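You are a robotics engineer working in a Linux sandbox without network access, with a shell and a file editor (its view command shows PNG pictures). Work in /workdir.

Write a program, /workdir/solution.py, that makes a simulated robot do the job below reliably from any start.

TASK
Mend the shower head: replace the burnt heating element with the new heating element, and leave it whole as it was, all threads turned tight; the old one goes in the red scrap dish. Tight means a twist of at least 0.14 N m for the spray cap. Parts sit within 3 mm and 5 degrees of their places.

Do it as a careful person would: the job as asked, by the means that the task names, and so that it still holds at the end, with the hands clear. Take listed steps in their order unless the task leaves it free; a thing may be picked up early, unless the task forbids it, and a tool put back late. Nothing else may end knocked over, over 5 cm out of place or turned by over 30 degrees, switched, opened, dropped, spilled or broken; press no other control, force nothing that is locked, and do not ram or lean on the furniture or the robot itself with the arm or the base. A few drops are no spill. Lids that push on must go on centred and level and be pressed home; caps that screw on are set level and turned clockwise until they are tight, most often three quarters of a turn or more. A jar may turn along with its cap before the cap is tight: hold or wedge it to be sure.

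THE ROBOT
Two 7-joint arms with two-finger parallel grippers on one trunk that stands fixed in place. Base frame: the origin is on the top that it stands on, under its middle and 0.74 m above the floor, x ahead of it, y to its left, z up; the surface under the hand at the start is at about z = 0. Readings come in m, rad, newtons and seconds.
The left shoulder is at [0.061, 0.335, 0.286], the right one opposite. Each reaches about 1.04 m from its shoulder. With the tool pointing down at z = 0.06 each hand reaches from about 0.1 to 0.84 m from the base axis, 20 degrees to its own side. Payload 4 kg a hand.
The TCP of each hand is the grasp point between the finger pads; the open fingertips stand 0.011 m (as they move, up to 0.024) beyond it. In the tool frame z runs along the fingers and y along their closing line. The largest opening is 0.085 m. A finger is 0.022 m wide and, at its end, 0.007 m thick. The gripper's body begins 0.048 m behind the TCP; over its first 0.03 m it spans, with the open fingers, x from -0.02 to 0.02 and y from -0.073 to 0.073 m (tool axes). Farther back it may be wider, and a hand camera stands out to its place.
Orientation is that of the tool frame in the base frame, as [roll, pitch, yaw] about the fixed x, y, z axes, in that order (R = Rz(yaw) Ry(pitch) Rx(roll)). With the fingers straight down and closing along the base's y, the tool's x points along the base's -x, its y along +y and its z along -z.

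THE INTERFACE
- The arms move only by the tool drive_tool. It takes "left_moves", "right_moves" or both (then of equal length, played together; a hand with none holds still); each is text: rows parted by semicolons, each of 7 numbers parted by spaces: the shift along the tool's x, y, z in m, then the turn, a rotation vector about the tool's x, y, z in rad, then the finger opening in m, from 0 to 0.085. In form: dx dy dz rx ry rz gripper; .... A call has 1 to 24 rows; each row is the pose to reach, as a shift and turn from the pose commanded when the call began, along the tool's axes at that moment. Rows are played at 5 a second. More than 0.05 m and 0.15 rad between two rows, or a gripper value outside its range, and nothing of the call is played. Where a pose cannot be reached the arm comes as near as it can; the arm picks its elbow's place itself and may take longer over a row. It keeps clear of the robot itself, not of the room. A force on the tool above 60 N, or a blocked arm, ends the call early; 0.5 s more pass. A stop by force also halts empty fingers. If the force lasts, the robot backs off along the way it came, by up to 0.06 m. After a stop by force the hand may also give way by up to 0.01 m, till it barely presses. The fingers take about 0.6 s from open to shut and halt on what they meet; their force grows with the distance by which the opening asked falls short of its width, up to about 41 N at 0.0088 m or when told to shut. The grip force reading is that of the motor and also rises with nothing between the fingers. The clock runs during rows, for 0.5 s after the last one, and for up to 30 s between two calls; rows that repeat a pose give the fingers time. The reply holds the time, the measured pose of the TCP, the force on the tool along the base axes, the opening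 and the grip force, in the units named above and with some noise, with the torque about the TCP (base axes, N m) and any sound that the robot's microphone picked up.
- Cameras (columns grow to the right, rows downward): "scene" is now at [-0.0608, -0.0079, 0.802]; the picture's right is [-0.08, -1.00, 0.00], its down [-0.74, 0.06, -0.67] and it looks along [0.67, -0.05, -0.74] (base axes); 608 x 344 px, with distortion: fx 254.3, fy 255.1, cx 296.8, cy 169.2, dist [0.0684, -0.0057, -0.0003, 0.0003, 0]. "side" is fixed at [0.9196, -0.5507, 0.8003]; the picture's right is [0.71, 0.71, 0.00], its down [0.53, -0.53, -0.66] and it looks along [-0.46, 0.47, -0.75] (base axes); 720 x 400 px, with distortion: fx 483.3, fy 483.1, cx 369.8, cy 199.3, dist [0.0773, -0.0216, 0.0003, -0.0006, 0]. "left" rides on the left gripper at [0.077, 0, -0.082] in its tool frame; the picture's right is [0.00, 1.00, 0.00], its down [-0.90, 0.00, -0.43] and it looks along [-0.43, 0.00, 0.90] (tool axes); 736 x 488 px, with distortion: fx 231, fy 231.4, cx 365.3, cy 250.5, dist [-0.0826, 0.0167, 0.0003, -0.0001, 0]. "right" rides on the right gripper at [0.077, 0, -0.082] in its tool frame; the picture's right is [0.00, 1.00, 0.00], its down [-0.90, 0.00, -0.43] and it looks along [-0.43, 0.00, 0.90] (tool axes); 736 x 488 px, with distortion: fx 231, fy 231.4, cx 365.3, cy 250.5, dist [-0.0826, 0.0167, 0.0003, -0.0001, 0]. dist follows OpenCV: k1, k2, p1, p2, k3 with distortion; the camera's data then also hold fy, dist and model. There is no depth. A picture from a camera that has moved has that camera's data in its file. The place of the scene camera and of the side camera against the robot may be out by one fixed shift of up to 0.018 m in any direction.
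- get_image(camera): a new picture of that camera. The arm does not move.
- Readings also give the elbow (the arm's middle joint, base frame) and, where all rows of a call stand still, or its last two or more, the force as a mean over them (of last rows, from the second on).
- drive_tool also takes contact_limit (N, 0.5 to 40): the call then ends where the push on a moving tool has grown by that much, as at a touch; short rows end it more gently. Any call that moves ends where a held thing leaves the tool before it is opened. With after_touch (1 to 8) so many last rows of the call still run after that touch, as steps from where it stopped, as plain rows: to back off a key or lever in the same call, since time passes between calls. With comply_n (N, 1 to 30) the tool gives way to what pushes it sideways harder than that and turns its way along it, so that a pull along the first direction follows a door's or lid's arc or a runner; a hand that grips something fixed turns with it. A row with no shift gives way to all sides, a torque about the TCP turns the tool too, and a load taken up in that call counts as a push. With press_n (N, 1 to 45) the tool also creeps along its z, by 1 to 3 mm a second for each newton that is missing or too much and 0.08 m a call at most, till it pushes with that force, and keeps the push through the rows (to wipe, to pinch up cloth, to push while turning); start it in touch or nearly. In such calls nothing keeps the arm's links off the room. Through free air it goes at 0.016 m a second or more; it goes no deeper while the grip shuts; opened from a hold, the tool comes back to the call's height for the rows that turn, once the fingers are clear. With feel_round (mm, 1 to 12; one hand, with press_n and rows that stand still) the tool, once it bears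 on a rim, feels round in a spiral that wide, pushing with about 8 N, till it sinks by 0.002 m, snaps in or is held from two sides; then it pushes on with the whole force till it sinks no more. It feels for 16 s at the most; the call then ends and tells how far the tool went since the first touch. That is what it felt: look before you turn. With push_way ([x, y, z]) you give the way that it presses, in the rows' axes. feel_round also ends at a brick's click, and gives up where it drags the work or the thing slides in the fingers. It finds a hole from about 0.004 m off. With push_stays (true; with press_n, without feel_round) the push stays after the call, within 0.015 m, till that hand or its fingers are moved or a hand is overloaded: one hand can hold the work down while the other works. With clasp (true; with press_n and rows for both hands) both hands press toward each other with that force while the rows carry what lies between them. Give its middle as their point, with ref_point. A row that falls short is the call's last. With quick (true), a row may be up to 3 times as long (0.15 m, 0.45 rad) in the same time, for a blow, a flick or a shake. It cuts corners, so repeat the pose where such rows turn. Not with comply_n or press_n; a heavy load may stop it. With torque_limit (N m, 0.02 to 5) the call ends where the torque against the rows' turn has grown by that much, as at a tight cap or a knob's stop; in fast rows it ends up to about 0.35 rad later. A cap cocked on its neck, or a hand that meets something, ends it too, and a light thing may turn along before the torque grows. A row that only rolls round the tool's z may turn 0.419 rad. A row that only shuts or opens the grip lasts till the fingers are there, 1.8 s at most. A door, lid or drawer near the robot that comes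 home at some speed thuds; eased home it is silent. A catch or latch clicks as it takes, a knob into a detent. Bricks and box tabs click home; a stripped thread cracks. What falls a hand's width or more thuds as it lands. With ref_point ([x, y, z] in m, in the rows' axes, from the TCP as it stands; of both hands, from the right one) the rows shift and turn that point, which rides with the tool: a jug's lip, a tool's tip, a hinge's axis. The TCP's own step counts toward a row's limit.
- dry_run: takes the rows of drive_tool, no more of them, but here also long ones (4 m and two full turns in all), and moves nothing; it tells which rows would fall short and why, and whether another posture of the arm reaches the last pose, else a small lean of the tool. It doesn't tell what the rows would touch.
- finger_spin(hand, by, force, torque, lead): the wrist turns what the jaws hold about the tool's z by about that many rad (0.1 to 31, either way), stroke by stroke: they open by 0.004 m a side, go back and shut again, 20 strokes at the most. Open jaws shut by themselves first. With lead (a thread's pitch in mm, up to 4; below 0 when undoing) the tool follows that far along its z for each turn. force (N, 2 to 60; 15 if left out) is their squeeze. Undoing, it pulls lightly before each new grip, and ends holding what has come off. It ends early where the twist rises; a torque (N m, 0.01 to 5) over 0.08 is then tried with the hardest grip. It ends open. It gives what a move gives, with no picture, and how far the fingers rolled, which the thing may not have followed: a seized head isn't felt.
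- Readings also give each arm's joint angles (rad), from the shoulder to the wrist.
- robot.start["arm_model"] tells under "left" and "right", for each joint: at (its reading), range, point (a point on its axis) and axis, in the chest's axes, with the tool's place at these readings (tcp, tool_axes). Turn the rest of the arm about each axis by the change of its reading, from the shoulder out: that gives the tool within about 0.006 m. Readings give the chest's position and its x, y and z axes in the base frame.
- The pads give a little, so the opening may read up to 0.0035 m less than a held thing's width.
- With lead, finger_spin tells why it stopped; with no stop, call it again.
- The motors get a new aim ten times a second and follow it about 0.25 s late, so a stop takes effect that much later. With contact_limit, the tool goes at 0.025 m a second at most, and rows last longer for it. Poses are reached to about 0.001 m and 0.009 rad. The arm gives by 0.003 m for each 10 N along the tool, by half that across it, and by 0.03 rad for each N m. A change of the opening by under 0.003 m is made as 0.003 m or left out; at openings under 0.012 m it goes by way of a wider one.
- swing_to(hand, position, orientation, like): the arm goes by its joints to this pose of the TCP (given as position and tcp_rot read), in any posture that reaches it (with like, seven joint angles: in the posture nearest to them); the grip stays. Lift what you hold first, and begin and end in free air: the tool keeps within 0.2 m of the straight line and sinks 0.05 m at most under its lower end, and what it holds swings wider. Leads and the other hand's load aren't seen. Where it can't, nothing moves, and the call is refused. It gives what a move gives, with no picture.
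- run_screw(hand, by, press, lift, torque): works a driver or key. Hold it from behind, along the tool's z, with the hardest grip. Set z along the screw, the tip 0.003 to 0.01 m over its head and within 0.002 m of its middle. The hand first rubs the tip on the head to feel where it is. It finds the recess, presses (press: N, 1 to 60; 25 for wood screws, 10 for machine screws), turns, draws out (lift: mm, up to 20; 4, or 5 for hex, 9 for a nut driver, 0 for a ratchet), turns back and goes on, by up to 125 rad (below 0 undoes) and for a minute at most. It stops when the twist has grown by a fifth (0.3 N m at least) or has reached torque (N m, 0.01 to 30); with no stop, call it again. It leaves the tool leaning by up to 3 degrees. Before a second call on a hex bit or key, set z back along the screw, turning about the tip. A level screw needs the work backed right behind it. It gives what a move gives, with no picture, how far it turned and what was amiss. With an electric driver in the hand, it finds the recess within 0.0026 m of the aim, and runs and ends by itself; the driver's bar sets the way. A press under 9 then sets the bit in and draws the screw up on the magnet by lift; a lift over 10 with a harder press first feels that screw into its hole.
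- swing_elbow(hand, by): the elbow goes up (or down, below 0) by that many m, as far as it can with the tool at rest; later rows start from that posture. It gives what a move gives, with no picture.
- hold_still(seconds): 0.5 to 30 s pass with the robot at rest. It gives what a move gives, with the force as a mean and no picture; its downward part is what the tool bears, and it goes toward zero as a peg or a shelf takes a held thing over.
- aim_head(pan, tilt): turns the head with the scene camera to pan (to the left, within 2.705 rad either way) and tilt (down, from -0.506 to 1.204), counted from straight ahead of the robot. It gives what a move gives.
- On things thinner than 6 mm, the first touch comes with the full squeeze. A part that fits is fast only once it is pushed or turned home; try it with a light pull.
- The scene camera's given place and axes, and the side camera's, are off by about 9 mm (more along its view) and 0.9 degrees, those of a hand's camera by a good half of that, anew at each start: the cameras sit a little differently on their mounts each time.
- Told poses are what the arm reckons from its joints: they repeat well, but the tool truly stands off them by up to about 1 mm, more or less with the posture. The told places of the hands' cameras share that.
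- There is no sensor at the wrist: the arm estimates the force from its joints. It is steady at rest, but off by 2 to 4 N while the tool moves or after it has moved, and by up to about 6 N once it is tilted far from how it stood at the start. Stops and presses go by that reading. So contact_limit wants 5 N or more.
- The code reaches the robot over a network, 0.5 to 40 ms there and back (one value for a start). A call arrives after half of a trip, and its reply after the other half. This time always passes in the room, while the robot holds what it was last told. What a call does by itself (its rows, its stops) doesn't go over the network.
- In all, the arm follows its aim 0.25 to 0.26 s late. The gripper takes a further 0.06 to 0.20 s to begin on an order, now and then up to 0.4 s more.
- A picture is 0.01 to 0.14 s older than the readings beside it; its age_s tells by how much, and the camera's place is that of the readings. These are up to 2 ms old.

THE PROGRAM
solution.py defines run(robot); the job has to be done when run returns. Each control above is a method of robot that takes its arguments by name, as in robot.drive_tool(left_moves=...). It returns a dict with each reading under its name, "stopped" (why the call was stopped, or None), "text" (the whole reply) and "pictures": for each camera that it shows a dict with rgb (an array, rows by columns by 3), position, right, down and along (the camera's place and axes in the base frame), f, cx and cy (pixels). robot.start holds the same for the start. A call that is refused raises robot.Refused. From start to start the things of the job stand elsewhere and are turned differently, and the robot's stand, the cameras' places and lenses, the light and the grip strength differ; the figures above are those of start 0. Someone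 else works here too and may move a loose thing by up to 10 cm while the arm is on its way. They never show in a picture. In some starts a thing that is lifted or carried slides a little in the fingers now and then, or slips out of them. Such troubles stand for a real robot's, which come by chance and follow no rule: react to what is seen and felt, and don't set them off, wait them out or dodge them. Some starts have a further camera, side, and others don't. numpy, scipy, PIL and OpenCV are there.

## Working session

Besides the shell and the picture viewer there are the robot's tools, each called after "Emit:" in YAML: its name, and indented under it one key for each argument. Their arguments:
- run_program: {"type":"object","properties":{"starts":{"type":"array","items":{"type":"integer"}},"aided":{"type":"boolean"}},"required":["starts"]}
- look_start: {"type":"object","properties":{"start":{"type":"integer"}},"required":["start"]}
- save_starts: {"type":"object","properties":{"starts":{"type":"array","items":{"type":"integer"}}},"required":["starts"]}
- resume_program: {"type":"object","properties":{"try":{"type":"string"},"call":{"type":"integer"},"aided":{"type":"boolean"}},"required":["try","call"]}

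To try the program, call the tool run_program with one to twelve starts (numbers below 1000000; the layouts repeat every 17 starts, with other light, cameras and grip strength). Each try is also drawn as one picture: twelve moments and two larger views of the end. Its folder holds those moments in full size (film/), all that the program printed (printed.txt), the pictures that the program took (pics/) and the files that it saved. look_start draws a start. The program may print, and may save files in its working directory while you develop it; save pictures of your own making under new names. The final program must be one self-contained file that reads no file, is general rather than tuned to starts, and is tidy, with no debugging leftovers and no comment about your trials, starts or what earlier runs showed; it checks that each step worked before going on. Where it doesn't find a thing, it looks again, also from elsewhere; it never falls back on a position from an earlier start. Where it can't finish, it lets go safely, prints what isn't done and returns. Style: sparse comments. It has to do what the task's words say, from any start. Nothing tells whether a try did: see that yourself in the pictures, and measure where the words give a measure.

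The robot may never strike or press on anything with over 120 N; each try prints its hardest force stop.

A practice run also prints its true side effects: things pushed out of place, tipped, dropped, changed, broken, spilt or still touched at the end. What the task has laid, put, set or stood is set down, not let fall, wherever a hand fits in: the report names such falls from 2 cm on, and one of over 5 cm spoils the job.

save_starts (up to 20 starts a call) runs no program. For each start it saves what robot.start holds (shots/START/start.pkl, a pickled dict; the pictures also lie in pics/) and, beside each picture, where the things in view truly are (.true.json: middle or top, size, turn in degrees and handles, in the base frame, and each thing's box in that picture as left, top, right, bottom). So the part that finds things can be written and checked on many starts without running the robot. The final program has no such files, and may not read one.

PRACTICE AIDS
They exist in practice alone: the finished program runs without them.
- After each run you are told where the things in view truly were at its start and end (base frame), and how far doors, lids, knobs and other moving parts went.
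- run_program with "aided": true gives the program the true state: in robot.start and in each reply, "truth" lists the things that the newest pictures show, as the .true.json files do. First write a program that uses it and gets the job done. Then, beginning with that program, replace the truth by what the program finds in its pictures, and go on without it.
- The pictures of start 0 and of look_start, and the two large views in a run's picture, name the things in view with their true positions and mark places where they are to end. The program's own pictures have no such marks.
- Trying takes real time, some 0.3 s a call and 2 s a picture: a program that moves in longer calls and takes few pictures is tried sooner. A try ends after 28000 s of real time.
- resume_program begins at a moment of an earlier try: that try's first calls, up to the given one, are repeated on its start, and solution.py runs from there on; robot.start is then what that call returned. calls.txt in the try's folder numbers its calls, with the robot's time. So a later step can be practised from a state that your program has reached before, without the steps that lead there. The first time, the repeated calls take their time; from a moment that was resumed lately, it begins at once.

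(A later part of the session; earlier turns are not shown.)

```bash
cd /workdir/dev; cat src/f_things.py
```

```text
class Thing:
    """A thing on the table; `position` is the middle of its foot."""

    def __init__(self, name, colour, solids):
        self.name, self.colour, self.solids = name, colour, solids
        self.radius = norm(solids[0].points[:, :2], axis=1).max()
        self.height = max(solid.points[:, 2].max() for solid in solids)
        self.position, self.rotation = np.zeros(3), np.eye(3)

    yaw = property(lambda self: azimuth(self.rotation[:, 0]))
    middle = property(lambda self: self.position + self.rotation[:, 2] * self.height / 2)

    def stand(self, position, yaw):
        self.position, self.rotation = position, turn(yaw * UP)

    def pillars(self):
        """Tops and radii of upright cylinders that hold it."""
        return [(self.middle + UP * self.height / 2, self.radius)]

    def placed(self):
        return [solid.moved(self.position, self.rotation) for solid in self.solids]

    def likelihood(self, view, near, within):
        return view.spots(self.colour, self.radius, near + 0.6 * self.height * UP, within)

    def match(self, view, place):
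        return match_outline(view, self.solids, Pose(place, turn(self.yaw * UP)), SHIFTS[:2])

    def sight(self, view, near):
        """Its likeliest pose, and how much of what should show there does."""
        places = [near] + [at_height(place, near[2]) for place in peaks(self.likelihood(view, near, 0.16))[:3]]
        return best_match(self.match(view, place) for place in places)

    def find(self, view, near=None):
        pose, share = self.sight(view, self.position if near is None else near)
        if share > 0.38:
            self.stand(pose.position, azimuth(pose.rotation[:, 0]))
        return share > 0.38


class Dish(Thing):
    def __init__(self, name, colour, side, height, contrast):
        corner = np.r_[cylinder(0.012, 0.004), cylinder(0.0145, height)]
        points = np.concatenate([corner + shift for shift in box(*[(0.015 - side / 2, side / 2 - 0.015)] * 2, [0])])
        super().__init__(name, colour, [Solid(points, 'red', contrast)])

    def likelihood(self, view, near, within):
        return view.spots(self.colour, 0.74 * self.radius, near + 0.6 * self.height * UP, within)

    def match(self, view, place):
        return match_any_yaw(view, self.solids, place, around(3) / 4, np.r_[SHIFTS[:2], SPIN])


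class Part(Thing):
    """`width` is gripped with the TCP `hold` above the foot; in the body the foot is at `seat`."""

    DOUBT = 1.2  # how much better another grasp has to match before it is believed

    def __init__(self, name, colour, solids, width, hold, seat=0.0, snaps=False):
        super().__init__(name, colour, solids)
        self.width, self.hold, self.seat, self.snaps = width, hold, seat, snaps
        self.opening = width + 0.018
        self.grasp, self.fast = None, False

    def grasps(self, leans=(0.0,)):
        return [Pose(self.position + self.hold * UP, downward(yaw)) for yaw in around(24)]

    def span(self, rotation):
        return self.width

    def seat_yaws(self):
        return around(24)

    def tool_pose(self, position, yaw, cost=0.0, lean=0.0):
        """Where the tool has to be to bring the held part to a pose."""
        tool = turn(yaw * UP) @ turn([0, lean, 0]) @ self.grasp.rotation.T
        return Pose(position - tool @ self.grasp.position, tool, cost)

    def carried(self, tool):
        self.position, self.rotation = tool.position + tool.rotation @ self.grasp.position, tool.rotation @ self.grasp.rotation

    def track(self, view, tool):
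        """Updates the grasp for any slide or turn between the pads."""
        x, y, z = tool.rotation.T
        self.carried(tool)
        swing = np.r_[np.cross(y, self.position - tool.position - 0.016 * z), y]
        freedoms = np.array([[*0.005 * x, 0, 0, 0], [*0.005 * z, 0, 0, 0], 0.2 * swing])
        (pose, share), (_, steady) = (self.refine(view, Pose(self.position, self.rotation), f) for f in (freedoms, freedoms / 8))
        if share > max(self.DOUBT * steady, 0.3):
            self.grasp = Pose((pose.position - tool.position) @ tool.rotation, tool.rotation.T @ pose.rotation)
            self.carried(tool)

    def refine(self, view, pose, freedoms):
        return match_outline(view, self.solids, pose, freedoms, bias=0.03)

    def shows(self, view):
        return self.refine(view, Pose(self.position, self.rotation), SHIFTS[:2] / 5)[1] > (0.14 if self.snaps else 0.35)

    def outline(self):
        """Centres of 1 cm spheres round its top and foot."""
        rings = np.concatenate([top + (radius - 0.008) * heading(around(8)) for top, radius in self.pillars()])
        return np.r_[rings - 0.009 * UP, rings * [1, 1, 0] + (self.position[2] + 0.009) * UP]


class Cap(Part):
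    FACE, DOUBT = 0.038, 0

    def __init__(self):
        solids = [Solid(np.r_[cylinder(0.06, 0, 0.018), cylinder(0.055, self.FACE)]), Solid(cylinder(0.022, self.FACE, 0.056))]
        super().__init__('spray cap', 'white', solids, 0.044, 0.0625, 0.056)
        self.holes = None

    def sight(self, view, near):
        return self.refine(view, Pose(near, turn(self.yaw * UP)), SHIFTS[:2])

    def refine(self, view, pose, freedoms):
        face = pose.raised(0, out=-self.FACE)
        starts = [face] + [face.moved(share * swing) for swing in freedoms[2:] for share in (-0.8, -0.4, 0.4, 0.8)]
        face, self.holes = max((match_holes(view, start, np.r_[SHIFTS, freedoms[2:]]) for start in starts), key=lambda found: len(found[1]))
        return face.raised(0, out=self.FACE), len(self.holes) / 50


class Disc(Part):
    def __init__(self):
        plate = [Solid(cylinder(0.042, 0, 0.003), *look, flat=True) for look in (('warmth', -0.15), ('light', (0.1, -0.1)))]
        super().__init__('baffle disc', 'grey', [*plate, Solid(cylinder(0.011, 0.003, 0.016))], 0.022, 0.0295, 0.084)

    def likelihood(self, view, near, within):
        return view.circles('warmth', [(self.radius, -1)], near + 0.002 * UP, within)


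class Chamber(Part):
    def __init__(self):
        cup, peg = np.r_[cylinder(0.0222, 0, 0.045), cylinder(0.02, 0.048)], cylinder(0.005, 0.048, 0.057)
        solids = [Solid(cup, 'warmth', -0.4), Solid(peg, 'warmth', -0.4)]
        super().__init__('heating chamber', 'blue', solids, 0.044, 0.054, 0.036, snaps=True)


class Element(Part):
    def __init__(self, name, colour, *look):
        foot, head = box((-0.0115, 0.0115), (-0.007, 0.007), (0, 0.01)), box((-0.009, 0.009), (-0.007, 0.007), (0.031, 0.0425))
        coil = Solid(cylinder(0.008, 0.01, 0.031), *look) if colour == 'black' else Solid(cylinder(0.011, 0.01, 0.031))
        super().__init__(name, colour, [Solid(foot, *look), coil, Solid(head, *look)], 0.014, 0.0535, 0.036, snaps=True)

    def match(self, view, place):
        return match_any_yaw(view, self.solids, place, self.yaw + around(6) / 2 - PI / 2, np.r_[SHIFTS[:2], SPIN])

    def grasps(self, leans=(0.0,)):
        poses = []
        for quarter, lean in product(range(4), leans):
            yaw = self.yaw + quarter * PI / 2
            rotation = downward(yaw, lean, yaw + PI)
            position = self.position + (self.hold - 0.016) * UP - 0.016 * rotation[:, 2]
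            poses.append(Pose(position, rotation, 2 * abs(lean) + 2 * bool(lean) + 0.3 * (quarter % 2)))
        return poses

    def span(self, rotation):
        return 0.018 if abs(rotation[:, 1] @ self.rotation[:, 0]) > 0.7 else self.width

    def seat_yaws(self):
        return around(2)


class Body(Part):
    """The shower head with the parts that are in it. It is carried by the knob of its cap."""

    PITCH, THREAD, DOUBT = 0.003, 3 * PI, 0

    def __init__(self, parts):
        self.barrel = Solid(np.r_[cylinder(0.05, 0), cylinder(0.059, 0.015, 0.056)])
        self.rims = [Solid(cylinder(radius, z), 'light', contrast, flat=True) for radius, z, contrast in
                     ((0.055, 0.065, 0.1), (0.05, 0.065, -0.1), (0.0265, 0.0415, 0.06), (0.0237, 0.0415, -0.06))]
        pipe = cylinder(0.0125, -0.124, -0.075)[:, ::-1] + 0.018 * UP
        wires = [np.r_[box([0.066], (y - 0.002, y + 0.002), [0.01]), box([0.079], (1.7 * y - 0.002, 1.7 * y + 0.002), [0.005])]
                 for y in (-0.0065, 0, 0.0065)]
        self.leads = [Solid(pipe, 'warmth', -0.15)] + [Solid(wire, 'red', c, flat=True) for wire, c in zip(wires, (0.25, 0.25, -0.2))]
        super().__init__('shower head', 'white', [self.barrel, *self.rims, *self.leads], 0.044, 0.1185)
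        self.parts, self.cap = parts, parts[-1]
        self.proud = 0.0  # how far the cap stands above its seat
        for part in parts:
            part.fast = True

    def sight(self, view, near):
        if self.cap in self.parts:
            pose, share = self.cap.sight(view, at_height(near, self.cap.seat))
            self.proud = pose.position[2] - self.cap.seat if share else self.proud
        else:
            pose, share = super().sight(view, near)
        pose, seen = match_any_yaw(view, self.leads + self.bulk(), at_height(pose.position, 0), self.yaw + around(12), SPIN)
        return Pose(pose.position, pose.rotation if seen > 0.33 else self.rotation), share

    def refine(self, view, pose, freedoms):
        pose, share = self.cap.refine(view, pose.raised(0, out=-self.cap.seat), freedoms)
        return pose.raised(0, out=self.cap.seat), share

    def likelihood(self, view, near, within):
        if self.cap in self.parts:
            return view.spots(self.colour, 0.055, near + self.height * UP, within)
        return view.circles('light', [(0.055, 1), (0.05, -1)], near + self.height * UP, within)

    def match(self, view, place):
        return match_outline(view, self.rims + self.bulk(), Pose(place, turn(self.yaw * UP)), SHIFTS[:2])

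    def bulk(self):
        return [self.barrel] + [solid.moved(part.seat * UP, shown=False) for part in self.parts for solid in part.solids]

    def stand(self, position, yaw):
        super().stand(position, yaw)
        for part in self.parts:
            part.stand(at_height(position, part.seat + max(self.proud, 0) * (part is self.cap)), yaw)

    def pillars(self):
        pipe_and_wires = [(self.position + self.rotation @ [x, 0, 0.035], 0.018) for x in (-0.11, -0.08, 0.07)]
        return super().pillars() + pipe_and_wires + [pillar for part in self.parts for pillar in part.pillars()]

    def rim_poses(self):
        """Poses in which both open fingertips bear on the rim, near enough to its middle not to tip it."""
        poses = []
        for side, (lean, roll) in product(around(24), [(0.9, 0), (1.05, 0), (1.15, PI), (1.3, PI)]):
            rotation = downward(side + roll, lean, side)
            edge = np.array([0.011 * np.cos(roll), 0, fingertip(0.085)])
            poses.append(Pose(at_height(self.position, self.height) + 0.026 * heading(side) - rotation @ edge, rotation, 0.5 * lean))
        return poses
```

```bash
cd /workdir/dev; sed -n 1,420p src/h_job.py
```

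```text
class Job:
    LEANS = (0.0, 0.3, -0.3, 0.5, -0.5, 0.7, 0.9)

    def __init__(self, robot):
        self.rig = Rig(robot)
        self.space = self.rig.space
        self.dish = Dish('scrap dish', 'red', 0.09, 0.025, 0.4)
        self.tray = Dish('tray', 'green', 0.14, 0.012, -0.3)
        self.cap, self.disc, self.chamber = Cap(), Disc(), Chamber()
        self.old = Element('burnt element', 'black', 'light', -0.4)
        self.new = Element('new element', 'orange', 'warmth', 0.4)
        self.body = Body([self.old, self.chamber, self.disc, self.cap])
        self.space.things = [self.body, self.dish, self.tray, self.new]
        self.main, self.helper = self.rig.arms
        self.home = self.home_yaw = None
        self.lane, self.lost = [], []

    # Finding things

    def raise_hands(self):
        for arm in self.rig.arms:
            if arm.position[2] < 0.5:
                arm.rise()
        for arm in sorted(self.rig.arms, key=lambda arm: -abs(arm.position[1])):
            arm.go(arm.rest_pose(azimuth(arm.position - arm.chain.shoulder)))
            arm.rest()

    def survey(self):
        """Finds the things roughly and maps the free room."""
        rig, body, ahead = self.rig, self.body, np.array([0.2, 0, 0])
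        near, far = [], []
        for arm in rig.arms:
            arm.rest()
            for opening in (0, 0.085):
                arm.grip(opening)
                near.append(arm.look().learn_table(plane(ahead, 0.2, 0.02)))
            arm.note_ledge(near[-2:])
        for pan in (-0.8, 0.8, 0.0):
            rig.call('aim_head', pan=pan, tilt=1.0)
            far.append(rig.look('scene').learn_table(plane(ahead, 0.2, 0.02)))
        for thing in (self.dish, self.tray):
            self.spot(thing, ahead, (far, 0.85), (near, 0.85))
        self.spot(body, (self.dish.position + self.tray.position) / 2, (far, 0.4), (near, 0.4), (far + near, 0.85))
        self.main, self.helper = sorted(rig.arms, key=lambda arm: abs(norm((body.position - arm.chain.shoulder)[:2]) - 0.46))
        things = [self.dish, self.tray, body]
        near += [self.overlook(self.helper, thing.position) for thing in (body, self.tray)]
        self.helper.rest()
        near += [self.overlook(self.main, thing.position) for thing in things]
        for view in far + near:
            view.learn_table(np.concatenate([thing.position + 0.12 * heading(around(30)) for thing in things]))
        for thing in things:
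            self.spot(thing, thing.position, (near[-3:], 0.2), (near + far, 0.3))
        self.spot(self.new, self.tray.position, (near[-3:], 0.12), (near + far, 0.3))
        for view in far + near:
            self.space.carve(view, 7 if view in far else 4, body.position)
        self.space.wood[norm(self.space.ground - body.position, axis=2) < 0.125] += 0.01
        self.space.refresh()

    def spot(self, thing, near, *chances):
        for views, within in chances:
            for place in peaks(*[thing.likelihood(view, near, within) for view in views]):
                return thing.stand(self.ground(thing, place), thing.yaw)
        raise Trouble(f'the {thing.name} is not in sight')

    def ground(self, thing, place):
        """The point of the table, the tray or the dish under a place."""
        inside = any(norm((place - dish.position)[:2]) < 0.8 * dish.radius for dish in (self.tray, self.dish))
        return at_height(place, 0.004 * (inside and isinstance(thing, Element)))

    def overlook(self, arm, place):
        out = azimuth(place - arm.chain.shoulder)
        arm.go(arm.choose([Pose(at_height(place, z) - back * heading(out), downward(out, lean, out + PI), 8 * abs(back) + abs(lean - 0.45) - 4 * z)
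                           for back, lean, z in product(np.arange(-0.2, 0.6, 0.05), (0, 0.45, 0.8), (0.53, 0.6, 0.67))]))
        return arm.look()

    def inspect(self, arm, place, distance, side=0.0):
        """A picture in which a place lies clear of the fingers."""
        out = azimuth(place - arm.chain.shoulder)
        poses = []
        for angle, lean, more in product(around(8), (0, 0.4, 0.8), (0, 0.05, 0.12)):
            rotation = downward(out + side + angle, lean, out + PI)
            poses.append(Pose(place - rotation @ [0.06, 0, distance + more], rotation, abs(wrap(angle)) + 2 * lean + 15 * more))
        arm.go(arm.choose(poses))
        return arm.look()

    def search(self, arm, thing):
        """Looks from high up, then closely at whatever resembles the thing."""
        for side in (0, 2, -2):
            for place in peaks(thing.likelihood(self.inspect(arm, thing.position, 0.28, side), thing.position, 0.35))[:3]:
                if thing.find(self.inspect(arm, place, 0.13, side), self.ground(thing, place)):
                    return
        raise Trouble(f'the {thing.name} is not in sight')

    def approach(self, arm, thing, poses, rise, back):
        """Looks at a thing from near one of `poses()` till it stays put; gives that pose."""
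        for _ in range(6):
            plan = arm.choose(poses(), [(0, 0), (rise, back)], touch=self.contacts(thing))
            arm.go(plan.raised(rise, back))
            if not thing.find(arm.look(), self.ground(thing, thing.position)):
                self.search(arm, thing)
            elif plan.gap(pose := min(poses(), key=plan.gap)) < 0.014:
                return pose
        raise Trouble(f'the {thing.name} does not stay in one place')

    def watch_body(self):
        view = self.main.look()
        if not self.body.find(view):
            raise Trouble('the shower head does not show')
        return view

    def calibrate(self, arm):
        """Finds how a hand's camera sits on its mount, from pictures of the cap's holes."""
        body, cap, sightings = self.body, self.cap, []
        first = self.approach(arm, body, cap.grasps, 0.05, 0)
        for angle, rise, back in ((0, 0.09, 0.08), (-2, 0.06, 0.04), (2, 0.06, 0.04), (0, 0.035, 0.07), (0, 0.025, 0)):
            wish = Pose(first.position, turn(angle * UP) @ first.rotation)
            poses = [Pose(first.position, pose.rotation, 25 * wish.gap(pose)).raised(rise, back) for pose in cap.grasps()]
            arm.go(arm.choose(poses, touch=self.contacts()))
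            view = arm.look()
            pose, share = cap.sight(view, cap.position)
            if share > 0.6:
                sightings.append((view, cap.holes, nearest_rings(hole_radii(view, cap.holes, pose.raised(cap.FACE)))))
        if len(sightings) < 4:
            raise Trouble('the holes of the spray cap do not show')

        def misses(x):
            face = Pose(at_height(x[6:], cap.seat + cap.FACE), np.eye(3))
            return 1000 * np.concatenate([hole_radii(view.mount(x[:6]), holes, face) - rings for view, holes, rings in sightings])
        fit = least_squares(misses, np.r_[np.zeros(6), body.position[:2]], x_scale=0.001, loss='soft_l1', f_scale=0.3)
        if np.percentile(abs(fit.fun), 90) > 0.4:
            raise Trouble('the pictures of the spray cap do not agree')
        arm.mount = fit.x[:6]
        body.find(arm.look())

    # Taking and setting down

    def contacts(self, *things):
        return [*things, self.body, self.tray, self.dish]

    def close_on(self, arm, part, pose):
        arm.move(at_height(pose.position, max(arm.position[2], pose.position[2])), pose.rotation)
        if arm.move(pose.position, pose.rotation, step=0.005, contact_limit=10):
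            raise Trouble(f'the fingers met something at the {part.name}')
        arm.settle(pose)
        if abs(arm.grip(0) - part.span(pose.rotation)) > 0.004:
            raise Trouble(f'the grip missed the {part.name}')
        part.grasp = Pose((part.position - arm.position) @ arm.rotation * [1, 0, 1], pose.rotation.T @ part.rotation)

    def carry(self, arm, part):
        centres = (part.outline() - arm.position) @ arm.rotation
        arm.held, arm.load = part, np.column_stack([centres, np.full(len(centres), 0.01)])
        part.fast = False
        (self.body.parts if part in self.body.parts else self.space.things).remove(part)

    def deliver(self, arm, holder):
        holder.append(arm.held)
        arm.held, arm.load = None, arm.load[:0]

    def take(self, arm, part, leans=(0.0,)):
        arm.grip(part.opening)
        pose = self.approach(arm, self.body if part in self.body.parts else part, lambda: part.grasps(leans), 0.04, 0.03)
        self.close_on(arm, part, pose)
        self.carry(arm, part)
        arm.move(arm.position + 0.035 * UP, step=0.012)

    def release(self, arm, part):
        arm.unload()
        arm.grip(part.opening)
        arm.move(arm.position + 0.045 * UP, step=0.02)

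    def free_places(self, part, reach, spacing):
        """Bare places on the table with their costs, near the shower head and in the main arm's reach."""
        edge, bare = self.space.table()
        ground = self.space.ground

        def distance(point):
            return norm((ground - point)[..., :2], axis=2)
        away = np.min([distance(top) - radius for thing in self.space.things if thing is not part for top, radius in thing.pillars()], 0)
        room = np.min([edge - 0.03, bare - 0.008, away], 0) - max(part.radius, 0.03)
        cost = 3 * distance(self.body.position) + 25 * (0.04 - room).clip(0) + 10 * (0.14 - edge).clip(0)
        cost += sum(20 * (0.1 + part.radius - distance(point)).clip(0) for point in self.lane)
        out = distance(self.main.chain.shoulder)
        cost[(room < 0.01) | (out < reach[0]) | (out > reach[1])] = np.inf
        while np.isfinite(cost.min()):
            place = ground.reshape(-1, 3)[cost.argmin()]
            yield place, cost.min()
            cost[distance(place) < spacing] = np.inf

    def lower(self, arm, pose):
        part = arm.held
        arm.move(pose.position + 0.012 * UP, pose.rotation)
        if not arm.touch_down(pose, 0.01, 5):
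            raise Trouble(f'there is nothing to set the {part.name} on')
        self.deliver(arm, self.space.things)
        self.release(arm, part)
        part.stand(self.ground(part, part.position), part.yaw)

    def set_down(self, arm, places):
        """Sets the held part down in the cheapest of some poses."""
        def poses():
            return [arm.held.tool_pose(*place) for place in places]
        plan = arm.choose(poses(), [(0,), (0.045, 0.03)], touch=[arm.held])
        arm.go(plan.raised(0.035))
        arm.look()
        self.lower(arm, min(poses(), key=plan.gap))

    def park(self, arm):
        self.set_down(arm, [(place, arm.held.yaw + angle, cost + 0.1 * abs(wrap(angle)))
                            for (place, cost), angle in product(self.free_places(arm.held, (0.28, 0.67), 0.04), around(6))])

    def bring_near(self):
        """Moves the shower head to where the arm is strong enough to pull and both hands have room."""
        arm, body, here = self.main, self.body, self.body.position
        if self.home is None:
            self.home_yaw = body.yaw
        sites = [(place, cost + 1) for place, cost in self.free_places(body, (0.32, 0.5), 0.06)][:10]
        sites.append((here, 40 * max(norm((here - arm.chain.shoulder)[:2]) - 0.5, 0)))
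        options, parts = [], body.parts
        body.parts = [self.chamber]
        for place, cost in sites:
            body.stand(place, body.yaw)
            options += [(cost + strain, place, hold) for strain, _, hold in self.pull_plans(self.chamber)[:1]]
        body.parts = parts
        body.stand(here, body.yaw)
        if not options:
            raise Trouble('there is no place to work at')
        _, place, hold = min(options, key=lambda option: option[0])
        self.lane = [hold.raised(0, out=out).position for out in (0.06, 0.12, 0.18)]
        if place is not here:
            self.take(arm, body)
            if self.home is None:
                self.home, self.home_yaw = at_height(body.position, 0), body.yaw
            self.set_down(arm, [(place, body.yaw + angle, 0.3 * abs(wrap(angle))) for angle in around(18)])
            self.watch_body()

    def put_back(self):
        body = self.body
        home = body.position if self.home is None else self.home
        if norm(body.position - home) > 0.02 or abs(wrap(body.yaw - self.home_yaw)) > 0.2:
            self.take(self.main, body)
            self.set_down(self.main, [(home + shift, self.home_yaw + angle, 9 * abs(angle) + 150 * norm(shift))
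                                      for shift, angle in product([np.zeros(3), *0.03 * heading(around(8))], (0, 0.2, -0.2))])
            self.watch_body()

    def discard(self):
        arm, old, dish = self.main, self.old, self.dish

        def poses():
            return [old.tool_pose(at_height(dish.position, 0.004 + 0.012 * abs(lean)), yaw, 5 * abs(lean), lean)
                    for yaw, lean in product(around(16), (0, 0.15, -0.15, 0.3, -0.3, 0.45, -0.45))]
        self.lower(arm, self.approach(arm, dish, poses, 0.05, 0))
        if not peaks(arm.look().spots(old.colour, 0.01, at_height(dish.position, 0.02), 0.045)):
            raise Trouble('the burnt element does not show in the dish')

    def fetch(self):
        """Stands the new element where the main hand can take it from straight above."""
        new = self.new
        options = [(pose.cost + 2 * (arm is self.helper), pose, arm) for arm in self.rig.arms
                   for pose in arm.rank(new.grasps(self.LEANS), [(0, 0), (0.04, 0.03)], opening=new.opening, touch=self.contacts(new),
                                        beside=arm.partner.spheres(arm.partner.posture(arm.partner.rest_pose())))[:1]]
        if not options:
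            raise Trouble('the new element is out of reach')
        _, pose, arm = min(options, key=lambda option: option[0])
        if arm is self.helper or pose.rotation[2, 2] > -0.99:
            arm.partner.rest()
            if not arm.mount.any():
                self.calibrate(arm)
            self.take(arm, new, self.LEANS)
            self.park(arm)
            self.helper.rest()

    # The threaded cap

    def screw(self, angle, press, step=0.3):
        """Turns the gripped cap counter-clockwise. The press keeps the body from turning along."""
        arm, sense = self.main, np.sign(angle)
        around_cap = dict(opening=self.cap.opening, touch=self.contacts())
        for _ in range(12):
            room = arm.twist_room(sense, **around_cap)
            if room < min(abs(angle), 0.6):
                self.regrip(sense, abs(angle) - room + 0.5)
                room = arm.twist_room(sense, **around_cap)
            stroke, yaw = sense * min(room, abs(angle), 19 * step), arm.yaw
            arm.twist(stroke, Body.PITCH, step, press_n=press)
            angle -= stroke + wrap(arm.yaw - yaw - stroke)
            if sense * angle < 0.08:
                yaw = self.body.yaw
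                self.watch_body()
                return sense * wrap(self.body.yaw - yaw)
        raise Trouble('the wrist has no room to turn the cap')

    def regrip(self, sense, angle):
        arm, cap = self.main, self.cap
        place = arm.position
        cap.carried(arm)
        arm.unload()
        arm.grip(cap.opening)
        arm.twist(-sense * min(angle, arm.twist_room(-sense, touch=self.contacts())), step=0.38)
        self.close_on(arm, cap, Pose(place, downward(arm.yaw)))

    def unscrew(self):
        arm, body, cap = self.main, self.body, self.cap
        arm.grip(cap.opening)
        self.approach(arm, body, cap.grasps, 0.035, 0)
        arm.twist(-arm.twist_room(-1, touch=self.contacts()) + 0.2, step=0.38)
        self.watch_body()
        self.close_on(arm, cap, Pose(cap.grasps()[0].position, downward(arm.yaw)))
        if all(self.screw(0.6, press, 0.1) > 0.4 for press in (30, 45)):
            raise Trouble('the spray cap does not come loose')
        lost = self.screw(Body.THREAD + 0.3, 10)
        for _ in range(4):
            if abs(lost) < 0.3 and body.proud > 0.0035:
                self.carry(arm, cap)
                arm.move(at_height(arm.position, 0.185), step=0.012)
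                return
            lost = self.screw(PI, 25)
        raise Trouble('the spray cap does not come off')

    def tighten(self):
        """Turns till the body, pressed on the table with 30 N, turns along: about 0.4 N m."""
        self.screw(0.6 - Body.THREAD, 10)
        for _ in range(20):
            if self.screw(-0.45, 30, 0.1) > 0.1 or self.body.proud < 0.001 and abs(self.main.read('wrist_torque')[2]) > 0.6:
                return
        raise Trouble('the spray cap does not get tight')

    # The parts that snap in

    def pull_plans(self, part):
        """Costs of grips on a part with holds on the rim that go with them, the best first."""
        arm, plans, contacts = self.main, [], self.contacts()
        shifts = [(0.002,), (0.015, 0, 0.04)]
        post = [v[..., :SHOULDER, :] if v.ndim > 1 else v[:SHOULDER] for v in arm.spheres()]
        rim = self.body.rim_poses()
        holds = self.helper.rank(rim, shifts, opening=0.085, touch=contacts, beside=post)
        rim = [pose for pose in rim if any(hold.position is pose.position for hold in holds[:80])]
        for pose in arm.rank(part.grasps(), [(0,), (0.06,)], opening=part.opening, touch=contacts)[:30]:
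            if not holds or plans and pose.cost + holds[0].cost > plans[0][0] - 0.2:
                break
            centres, radii = arm.spheres([arm.posture(pose.raised(rise)) for rise in (0, 0.03, 0.06)], part.opening)
            for hold in self.helper.rank(rim, shifts, opening=0.085, touch=contacts, beside=(centres.reshape(1, -1, 3), np.tile(radii, 3)))[:1]:
                plans = sorted(plans + [(pose.cost + hold.cost, pose, hold)], key=lambda plan: plan[0])
        return plans

    def hold_down(self, part):
        """Brings the main hand over a part and presses the body on the table with the other."""
        arm, helper, body = self.main, self.helper, self.body
        arm.grip(part.opening)
        helper.grip(0.085)
        for _ in range(5):
            helper.rest()
            place, plans = body.position, self.pull_plans(part)
            if not plans:
                break
            _, pose, hold = plans[0]
            arm.go(pose.raised(0.04))
            if not body.find(arm.look()):
                self.search(arm, body)
                continue
            if norm(body.position - place) < 0.01:
                helper.go(hold.raised(0.015, out=0.04))
                self.watch_body()
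            if norm(body.position - place) < 0.01:
                hold.position = hold.position + body.position - place
                helper.move(hold.position + 0.008 * UP, hold.rotation, step=0.015)
                if not helper.touch_down(hold, 0.008):
                    raise Trouble('the fingers missed the rim')
                helper.drive(np.zeros((8, 6)), press_n=40 if part is self.chamber else 25, push_way=(-UP @ helper.rotation).tolist(), push_stays=True)
                self.watch_body()
                return min(part.grasps(), key=pose.gap)
        raise Trouble('the two hands have no room at the shower head')

    def pull(self, part):
        arm = self.main
        pose = self.hold_down(part)
        self.close_on(arm, part, pose)
        self.rig.heard = ''
        for _ in range(12):
            if part.fast:
                arm.move(arm.position + 0.002 * UP, step=0.002)
                part.fast = 'pop' not in self.rig.heard
        if part.fast:
            arm.touch_down(arm, 0.024, 40)
            raise Trouble(f'the {part.name} does not come off')
        self.carry(arm, part)
        arm.move(at_height(arm.position, part.hold + 0.096), step=0.012)
        self.helper.withdraw()
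        self.helper.rest()

    def press(self, part, forces):
        for force in forces:
            if 'snap' not in self.rig.heard:
                self.main.drive(np.zeros((5, 6)), press_n=force)
        part.fast = 'snap' in self.rig.heard

    def push_home(self, part):
        """Presses on the top with the fingertips, harder than a grip could."""
        arm, opening = self.main, max(part.width - 0.024, 0)
        arm.grip(opening)
        top = Pose(at_height(self.body.position, part.seat + min(part.height, 0.048) + fingertip(opening)), downward(arm.yaw))
        arm.settle(top.raised(0.012))
        arm.touch_down(top, 0.004)
        if arm.position[2] < top.position[2] + 0.005:
            self.press(part, (30, 38, 45))
        self.release(arm, part)
        if not part.fast:
            raise Trouble(f'the {part.name} does not snap in')

    def insert(self, part):
        """Lowers the held part into its seat, feeling for it where it catches."""
        arm, body = self.main, self.body
        unwound = Body.THREAD * (part is self.cap)
        foot = part.seat + Body.PITCH * unwound / (2 * PI) + 0.001 * part.snaps

        def poses():
            return [part.tool_pose(at_height(body.position, foot), body.yaw + unwound + angle, abs(wrap(angle)) ** 0.3) for angle in part.seat_yaws()]
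        clear = max([body.height] + [other.seat + other.height for other in body.parts]) + 0.02 - foot
        plan = self.approach(arm, body, poses, clear, 0.02 + part.radius)
        arm.move(plan.position + clear * UP, plan.rotation)
        arm.look()
```

```bash
cd /workdir/dev; sed -n 421,900p src/h_job.py; cat mk.sh; cat ed.py; cat dbg.py
```

```text
        pose = min(poses(), key=plan.gap)
        self.rig.heard = ''
        for hop in [np.zeros(3), *0.002 * heading(around(4))]:
            aim = Pose(pose.position + hop, pose.rotation)
            arm.settle(aim.raised(0.012), part.grasp.position)
            arm.touch_down(aim, 0.004)
            if arm.position[2] > pose.position[2] + 0.0035:
                arm.drive(np.zeros((5, 6)), press_n=8, feel_round=3)
            if arm.position[2] < pose.position[2] + 0.0035 or 'snap' in self.rig.heard:
                return self.deliver(arm, body.parts)
            arm.move(arm.position + 0.006 * UP)
        raise Trouble(f'the {part.name} does not go in')

    # The job

    def remove(self, part):
        if part is self.cap and part in self.body.parts:
            self.unscrew()
        elif part.snaps and part in self.body.parts:
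            self.pull(part)
        else:
            self.take(self.main, part)
        if part is self.old:
            self.discard()
        else:
            self.park(self.main)

    def mount(self, part):
        if part in self.body.parts:
            self.remove(part)
        if part is self.new:
            self.fetch()
        self.take(self.main, part)
        self.insert(part)
        if part is self.cap:
            self.tighten()
        if part.snaps:
            self.press(part, (12, 22))
        self.release(self.main, part)
        if part.snaps and not part.fast:
            self.watch_body()
            self.push_home(part)
        if not part.shows(self.watch_body()) or part is self.cap and self.body.proud > 0.0012:
            raise Trouble(f'the {part.name} does not sit right')

    def recover(self):
        """Brings the hands clear, sets down what they hold and looks for what they lost."""
        for arm in (self.main, self.helper):
            if arm.held and arm.width < arm.held.width - 0.006:
                self.deliver(arm, self.lost)
            arm.withdraw()
        for arm in (self.helper, self.main):
            if arm.held:
                arm.look()
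                self.park(arm)
            self.helper.rest()
        while self.lost:
            part, body = self.lost[-1], self.body
            place, yaw, inside = part.position, part.yaw, False
            if part is not body and norm((place - body.position)[:2]) < body.radius:
                self.approach(self.main, body, body.grasps, 0.04, 0.03)
                part.stand(at_height(body.position, part.seat), body.yaw)
                inside = part.shows(self.main.look())
            if not inside:
                part.stand(self.ground(part, place), yaw)
            (body.parts if inside else self.space.things).append(self.lost.pop())

    def attempt(self, step):
        """Tries a step a few times; gives what is amiss if it keeps failing."""
        amiss = None
        for _ in range(5):
            try:
                if amiss:
                    self.recover()
                step()
                return None
            except Trouble as trouble:
                amiss = str(trouble)
                print(f'Trouble: {amiss}.')
        return amiss

    def let_go(self):
        with suppress(Trouble):
            self.recover()
        for arm in self.rig.arms:
            with suppress(Trouble):
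                if arm.held:
                    self.lower(arm, arm.held.tool_pose(at_height(arm.held.position, 0), arm.held.yaw))
                arm.rest()

    def steps(self):
        return [('raise the hands', self.raise_hands),
                ('find the things', self.survey),
                ('calibrate the camera', lambda: self.calibrate(self.main)),
                ('make room', self.bring_near),
                ('fetch the new element', self.fetch),
                *[(f'take out the {part.name}', partial(self.remove, part)) for part in (self.cap, self.disc, self.chamber, self.old)],
                *[(f'put in the {part.name}', partial(self.mount, part)) for part in (self.new, self.chamber, self.disc, self.cap)],
                ('put the shower head back', self.put_back),
                ('clear the hands', lambda: self.main.rest())]


def run(robot):
    job = Job(robot)
    steps = job.steps()
    for index, (_, step) in enumerate(steps):
        if amiss := job.attempt(step):
            job.let_go()
            print(f'Stopped because {amiss}. Not done:', '; '.join(name for name, _ in steps[index:]))
            return
    print('The new element is in, the shower head is shut tight and the burnt element is in the dish.')
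#!/bin/bash
# mk.sh [aid] [extra python line]
cd /workdir/dev
if [ "$1" = aid ]; then cat src/*.py dbg.py aid.py > ../solution.py; else cat src/*.py dbg.py > ../solution.py; fi
echo "$2" >> ../solution.py
python -c "import py_compile;py_compile.compile('../solution.py',doraise=True)"
import re
class F:
    def __init__(s,n):
        import glob
        s.f=glob.glob('/workdir/dev/src/%s_*.py'%n)[0]; s.s=open(s.f).read()
    def rep(s,a,b):
        assert a in s.s,a
        s.s=s.s.replace(a,b); return s.w()
    def sub(s,name,new,cls=None):
        o=s.s.index('class '+cls) if cls else 0
        m=re.compile(r'^    def %s\(.*?\n(?=\n    def |\n\n|\Z)'%name,re.S|re.M).search(s.s,o); assert m,name
        s.s=s.s[:m.start()]+new.lstrip('\n')+s.s[m.end()+(not new):]; return s.w()
    def w(s): open(s.f,'w').write(s.s); return s


# ---- development harness ----
import pickle as _pk, time as _tm, traceback as _tb, gzip as _gz
np.set_printoptions(precision=4, suppress=True, linewidth=200)
_LOG = []
_NOTES = []
_call = Rig.call
_T = [_tm.process_time()]
_BASE = [0]
def _who():
    return [f.name for f in _tb.extract_stack()[:-2] if 'solution' in f.filename and f.name not in ('run', 'attempt', 'drive', '<module>', '<lambda>') and f.name[0] != '_']
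def _note(*a):
    _NOTES.append((len(_LOG), *a))
def _logged(self, control, **a):
    cpu = _tm.process_time() - _T[0]
    try:
        r = _call(self, control, **a)
    except Refusal as e:
        print('REFUSED', control, str(e)[:100]); raise
    _T[0] = _tm.process_time()
    who = _who()
    e = dict(self.reading); e.update(control=control, args=a, who=who, cpu=cpu, pictures=r.get('pictures'), mounts=[x.mount.copy() for x in self.arms])
    e.pop('arm_model', None)
    _LOG.append(e)
    for l in r['text'].split('\n'):
        if l and control != 'get_image' and not l.startswith(('left_', 'right_', 'chest', 'head pan', 'time_s')) and not any(w in l for w in _QUIET):
            print('   >', len(_LOG), '/'.join(who[-3:]), l[:140])
    return r
_QUIET = ['joints allow', 'changed by as much', 'heard: pop', 'heard: snap', 'tool went since', 'sank and bears', 'stops so far']
Rig.call = _logged
class _P(_pk.Pickler):
    def persistent_id(s, o):
        if isinstance(o, type) and globals().get(o.__name__) is o and o.__module__ == Job.__module__: return o.__name__
        if o is s.job.rig.robot: return 'robot'
        if o is s.job.space.grid or o is s.job.space.field: return 'big'
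        if isinstance(o, dict) and ('rgb' in o): return 'big'
class _U(_pk.Unpickler):
    def persistent_load(s, n): return s.robot if n == 'robot' else None if n == 'big' else globals()[n]
def _load(robot, t, k):
    u = _U(_gz.open('/workdir/runs/%s/cp%d.pkl' % (t, k))); u.robot = robot; job = u.load()
    job.space.grid = Space().grid; job.space.refresh()
    return job
_attempt = Job.attempt
_STEPS = []
_SAVE = True
_DONE = [0]
def _checkpoint(self, step):
    if _SAVE:
        with _gz.open('cp%d.pkl' % _DONE[0], 'wb', 1) as f:
            p = _P(f); p.job = self; p.dump(self)
    _STEPS.append((_DONE[0], len(_LOG) + _BASE[0]))
    if _DONE[0] == _STOP: raise SystemExit
    _DONE[0] += 1
    return _attempt(self, step)
Job.attempt = _checkpoint
def _tinit(self, *a):
    Exception.__init__(self, *a)
    if type(self) is Trouble: print('  T@%d' % len(_LOG), '/'.join(_who()[-5:]))
Trouble.__init__ = _tinit
def _spy(cls, name, what):
    f = getattr(cls, name)
    def _g(self, *a, **k):
        r = f(self, *a, **k); _note(name, getattr(self, 'name', ''), *what(self, r)); return r
    setattr(cls, name, _g)
for _c in (Thing, Cap, Body): _spy(_c, 'sight', lambda s, r: (r[0].position, azimuth(r[0].rotation[:, 0]), r[1], getattr(s, 'proud', 0)))
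_spy(Part, 'refine', lambda s, r: (r[1],))
_spy(Part, 'track', lambda s, r: (s.grasp.position, s.grasp.rotation[0, 2], ''))
_RESUME = _STOP = None
_run = run
def run(robot):
    try:
        if _RESUME:
            job = _load(robot, *_RESUME); job.rig.reading.update(robot.start); _DONE[0] = _RESUME[1]
            _BASE[0] = dict(eval(open('/workdir/runs/%s/steps.txt' % _RESUME[0]).read()))[_RESUME[1]]
            for name, step in job.steps()[_RESUME[1]:]:
                if job.attempt(step): print('GAVE UP', name); job.let_go(); break
        else: _run(robot)
    except SystemExit: pass
    except Exception as e:
        print('FAIL', repr(e), '/'.join('%s:%d' % (f.name, f.lineno) for f in _tb.extract_tb(e.__traceback__)[4:]))
    finally:
        _pk.dump((dict(robot.start), _LOG), open('log.pkl', 'wb')); _pk.dump(_NOTES, open('notes.pkl', 'wb'))
        open('steps.txt', 'w').write(str(_STEPS))
        print('cpu %.0f' % sum(e['cpu'] for e in _LOG))
```

```bash
cd /workdir/dev; ls; cat lg.py; cat util.py; cat off.py; cat seen.py; cat events.py; ls ../runs | tail -30; df -h /workdir
```

```text
aid.py
base.py
cal.py
dbg.py
draw.py
e1.py
e10.py
e2.py
e3.py
e4.py
e5.py
e6.py
e7.py
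e8.py
e9.py
ed.py
events.py
forces.py
g1.txt
g2.txt
geo.py
h7.py
ih.py
lg.py
mk.sh
model.py
off.py
s1.py
seen.py
src
src_028
src_033
t1.py
t10.py
t11.py
t12.py
t13.py
t14.py
t15.py
t16.py
t17.py
t18.py
t19.py
t2.py
t20.py
t21.py
t22.py
t23.py
t3.py
t4.py
t5.py
t6.py
t7.py
t8.py
t9.py
util.py
vt.py
x.py
import sys
from util import *
from scipy.spatial.transform import Rotation
SH={'shower body':'B','spray cap':'C','baffle disc':'D','heating chamber':'H','burnt heating element':'O','new heating element':'N','red scrap dish':'R','small green tray':'T'}
def state(e):
    o={}
    for t in e.get('truth',[]):
        if t['name'] in SH:
            p=np.array([*t['centre'][:2],t['foot_top_z'][0]]);y=np.radians(t['yaw'])
            if t['name']=='shower body': p[:2]+=.0227*np.array([np.cos(y),np.sin(y)])
            o[SH[t['name']]]=(*np.round(p*1000).astype(int).tolist(),int(t['yaw']),int(t.get('tilt',0)))
    return o
if __name__=='__main__':
  r,s=int(sys.argv[1]),int(sys.argv[2]);a=int(sys.argv[3]) if len(sys.argv)>3 else 0;b=int(sys.argv[4]) if len(sys.argv)>4 else 9999
  only=sys.argv[5] if len(sys.argv)>5 else ''
  S,L=log(r,s);prev={}
  for k,e in enumerate(L,1):
    A=e['args'];side=A.get('hand') or A.get('camera') or ('left' if 'left_moves' in A else 'right')
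    if side=='scene': side='right'
    st=state(e);ch=' '.join('%s%s'%(n,str(v).replace(' ','')) for n,v in st.items() if prev.get(n)!=v);prev.update(st)
    if a<=k<=b and (not only or (only=='ch' and ch) or only in e['who']):
        R=Rotation.from_euler('xyz',e[side+'_tcp_rot']).as_matrix()
        print(k,'%.0f'%e['time_s'],'/'.join(e['who'][-3:]),side[0],'%.1f %.1f %.1f'%tuple(np.array(e[side+'_position'])*1000),'y%.0f'%np.degrees(np.arctan2(R[1,0],R[0,0])),'w%.1f'%(e[side+'_grip_width']*1000),'F%.0f,%.0f,%.0f'%tuple(e[side+'_force']),'T%.2f'%e[side+'_wrist_torque'][2] if 'press_n' in A else '','STOP' if e['stopped'] else '',ch)
import json,glob,pickle,numpy as np,cv2
from PIL import Image
np.set_printoptions(precision=4,suppress=True,linewidth=200)
def tru(s):
    T={}
    for f in glob.glob(f'/workdir/shots/{s}/pics/*.true.json'):
        for t in json.load(open(f))['things']: T[t['name']]=t
    return T
def start(s): return pickle.load(open(f'/workdir/shots/{s}/start.pkl','rb'))
def mont(ims,cols,out='/workdir/v/a.png',sc=1):
    ims=[Image.open(f).convert('RGB') if isinstance(f,str) else Image.fromarray(np.clip(f,0,255).astype(np.uint8)).convert('RGB') for f in ims]
    w=max(i.width for i in ims);h=max(i.height for i in ims)
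    M=Image.new('RGB',(w*cols,h*((len(ims)+cols-1)//cols)))
    for k,i in enumerate(ims): M.paste(i,((k%cols)*w,(k//cols)*h))
    if sc!=1: M=M.resize((int(M.width*sc),int(M.height*sc)),Image.LANCZOS)
    M.save(out)
def shots(run,pat='shot_*'):
    d=glob.glob(f'/workdir/runs/{run:03d}_*')[0]
    return [pickle.load(open(f,'rb')) for f in sorted(glob.glob(f'{d}/{pat}.pkl'))]
def P(o): return list(o['pictures'].values())[0]
def log(run,s):
    return pickle.load(open(f'/workdir/runs/{run:03d}_start{s}/log.pkl','rb'))
def src(pat='*'):
    return ''.join(open(f).read() for f in sorted(glob.glob(f'/workdir/dev/src/{pat}_*.py')))
from util import *
exec(compile(src()+open('dbg.py').read(),'solution','exec'))
def replay(t,n=9999):
    J=Job(_Replay(None,f'/workdir/runs/{t}/log.pkl',n))
    try: J.run()
    except Exception as e: print('end',repr(e))
    return J
def mapimg(J):
    sp=J.space;edge,bare=sp.table();h=(sp.taken*sp.grid[...,2]).max(2)
    a=np.dstack([h/.48*255,(edge>0)*100+(np.minimum(edge,bare)>0)*80,sp.taken[...,12]*255])
    for p in [t.position for t in sp.things]+[x.chain.shoulder for x in J.rig.arms]: i,j=((p-sp.ORIGIN)/sp.CELL).round().astype(int)[:2];a[i-1:i+2,j-1:j+2]=255
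    return a[::-1,::-1][5:105,20:140]
def views(run,s,sel=lambda k,e:True):
    S,L=log(run,s);out=[]
    class FR: start=S
    rig=Rig(FR)
    for k,e in enumerate(L,1):
        if e['pictures'] and sel(k,e):
            rig.reading.update(e);rig.call=lambda *a,**b:e
            v=rig.look(list(e['pictures'])[0]);v.e=e;v.k=k;out.append(v)
    return out
def rect(v,c,reach,cell):
    g=plane(np.array(c,float),reach,cell)
    return np.dstack([v.sample(v.rgb[...,i],g) for i in range(3)])[::-1,::-1].copy()
class _NoRobot:
    Refused=KeyError
    def __getattr__(s,n): raise StopIteration(n)
def cp(t,k): return _load(_NoRobot(),t,k)
import sys
from lg import *
r,s=int(sys.argv[1]),int(sys.argv[2]);a=int(sys.argv[3]) if len(sys.argv)>3 else 0;b=int(sys.argv[4]) if len(sys.argv)>4 else 9999
S,L=log(r,s);N=pickle.load(open(f'/workdir/runs/{r:03d}_start{s}/notes.pkl','rb'))
K={'shower head':'B','spray cap':'C','baffle disc':'D','heating chamber':'H','burnt element':'O','new element':'N','scrap dish':'R'}
sh=[]
for i,n in enumerate(N):
    k,f,name,*v=n
    if not a<=k<=b: continue
    t=state(L[k-1]).get(K.get(name))
    if f=='sight':
        if i+1<len(N) and N[i+1][0]==k and N[i+1][1]=='sight': continue
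        e=(v[0]*1000-t[:3]).round(1) if t else (v[0]*1000).round(1)
        print(k,L[k-1]['who'][-4:-2],K[name],e,'yaw %.1f'%((np.degrees(v[1])-(t[3] if t else 0)+180)%360-180),'sh %.2f'%v[2],'proud %.1f'%(v[3]*1000) if K[name]=='B' else '')
    elif f=='refine':
        sh.append(round(float(v[0]),2))
        if i+1==len(N) or N[i+1][0]!=k: print(k,'shows',K[name],sh);sh=[]
    elif f=='track': print(k,'track',K[name],sh,(v[0]*1000).round(1),'%.1f'%np.degrees(v[1]),v[2]);sh=[]
import sys,os
from lg import *
def events(S,L):
    prev=state(S);held={};out=[]
    for k,e in enumerate(L,1):
        st=state(e)
        for n,v in st.items():
            p=np.array(v[:3])/1000;inh=None;near=False
            for side in ('left','right'):
                R=Rotation.from_euler('xyz',e[side+'_tcp_rot']).as_matrix();o=(p-e[side+'_position'])@R
                near|=np.linalg.norm(o[:2])<.03 and o[2]<.14
                if e[side+'_grasp_force']>20 and e[side+'_grip_width']>.005 and np.linalg.norm(o[:2])<.03 and 0<o[2]<.085 and n!='B':
                    inh=np.r_[o*1000,v[3]-np.degrees(np.arctan2(R[1,0],R[0,0])),v[4]]
            w='/'.join(e['who'][:1]+e['who'][-2:])
            if inh is not None:
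                if n in held:
                    d=inh-held[n];d[3]=(d[3]+180)%360-180
                    if np.linalg.norm(d[:3])>1.9 or abs(d[3])>3 or abs(d[4])>2: out.append(f'{k} {w} SLIDE {n} {d.round(1)}');held[n]=inh
                else: held[n]=inh
            else:
                was=held.pop(n,None)
                if n in prev:
                    d=np.array(v)-prev[n];d[3]=(d[3]+180)%360-180
                    if (np.linalg.norm(d[:3])>4 or abs(d[3])>6 or abs(d[4])>5) and (was is not None or not near) and not (n in 'DHON' and v[2]>30 and was is None): out.append(f'{k} {w} {"DROP" if was is not None else "MOVED"} {n} {prev[n]}->{v}')
        prev.update(st)
    return out
if __name__=='__main__':
  for d in sorted(glob.glob('/workdir/runs/*/log.pkl')):
    n=d.split('/')[3]; r=int(n[:3])
    if r<int(sys.argv[1]): continue
    print(n,*events(*pickle.load(open(d,'rb'))),sep='\n   ')
028_start3
028_start4
028_start5
028_start6
028_start7
028_start8
030_start49
030_start5
031_start16
031_start3
032_start16
032_start3
033_start102
033_start103
033_start104
033_start106
033_start107
033_start108
033_start109
033_start110
034_start106
034_start110
034_start111
034_start112
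034_start113
034_start114
034_start115
034_start116
034_start117
034_start118
Filesystem      Size  Used Avail Use% Mounted on
/dev/vda        252G  5.4G   76G   7% /
```

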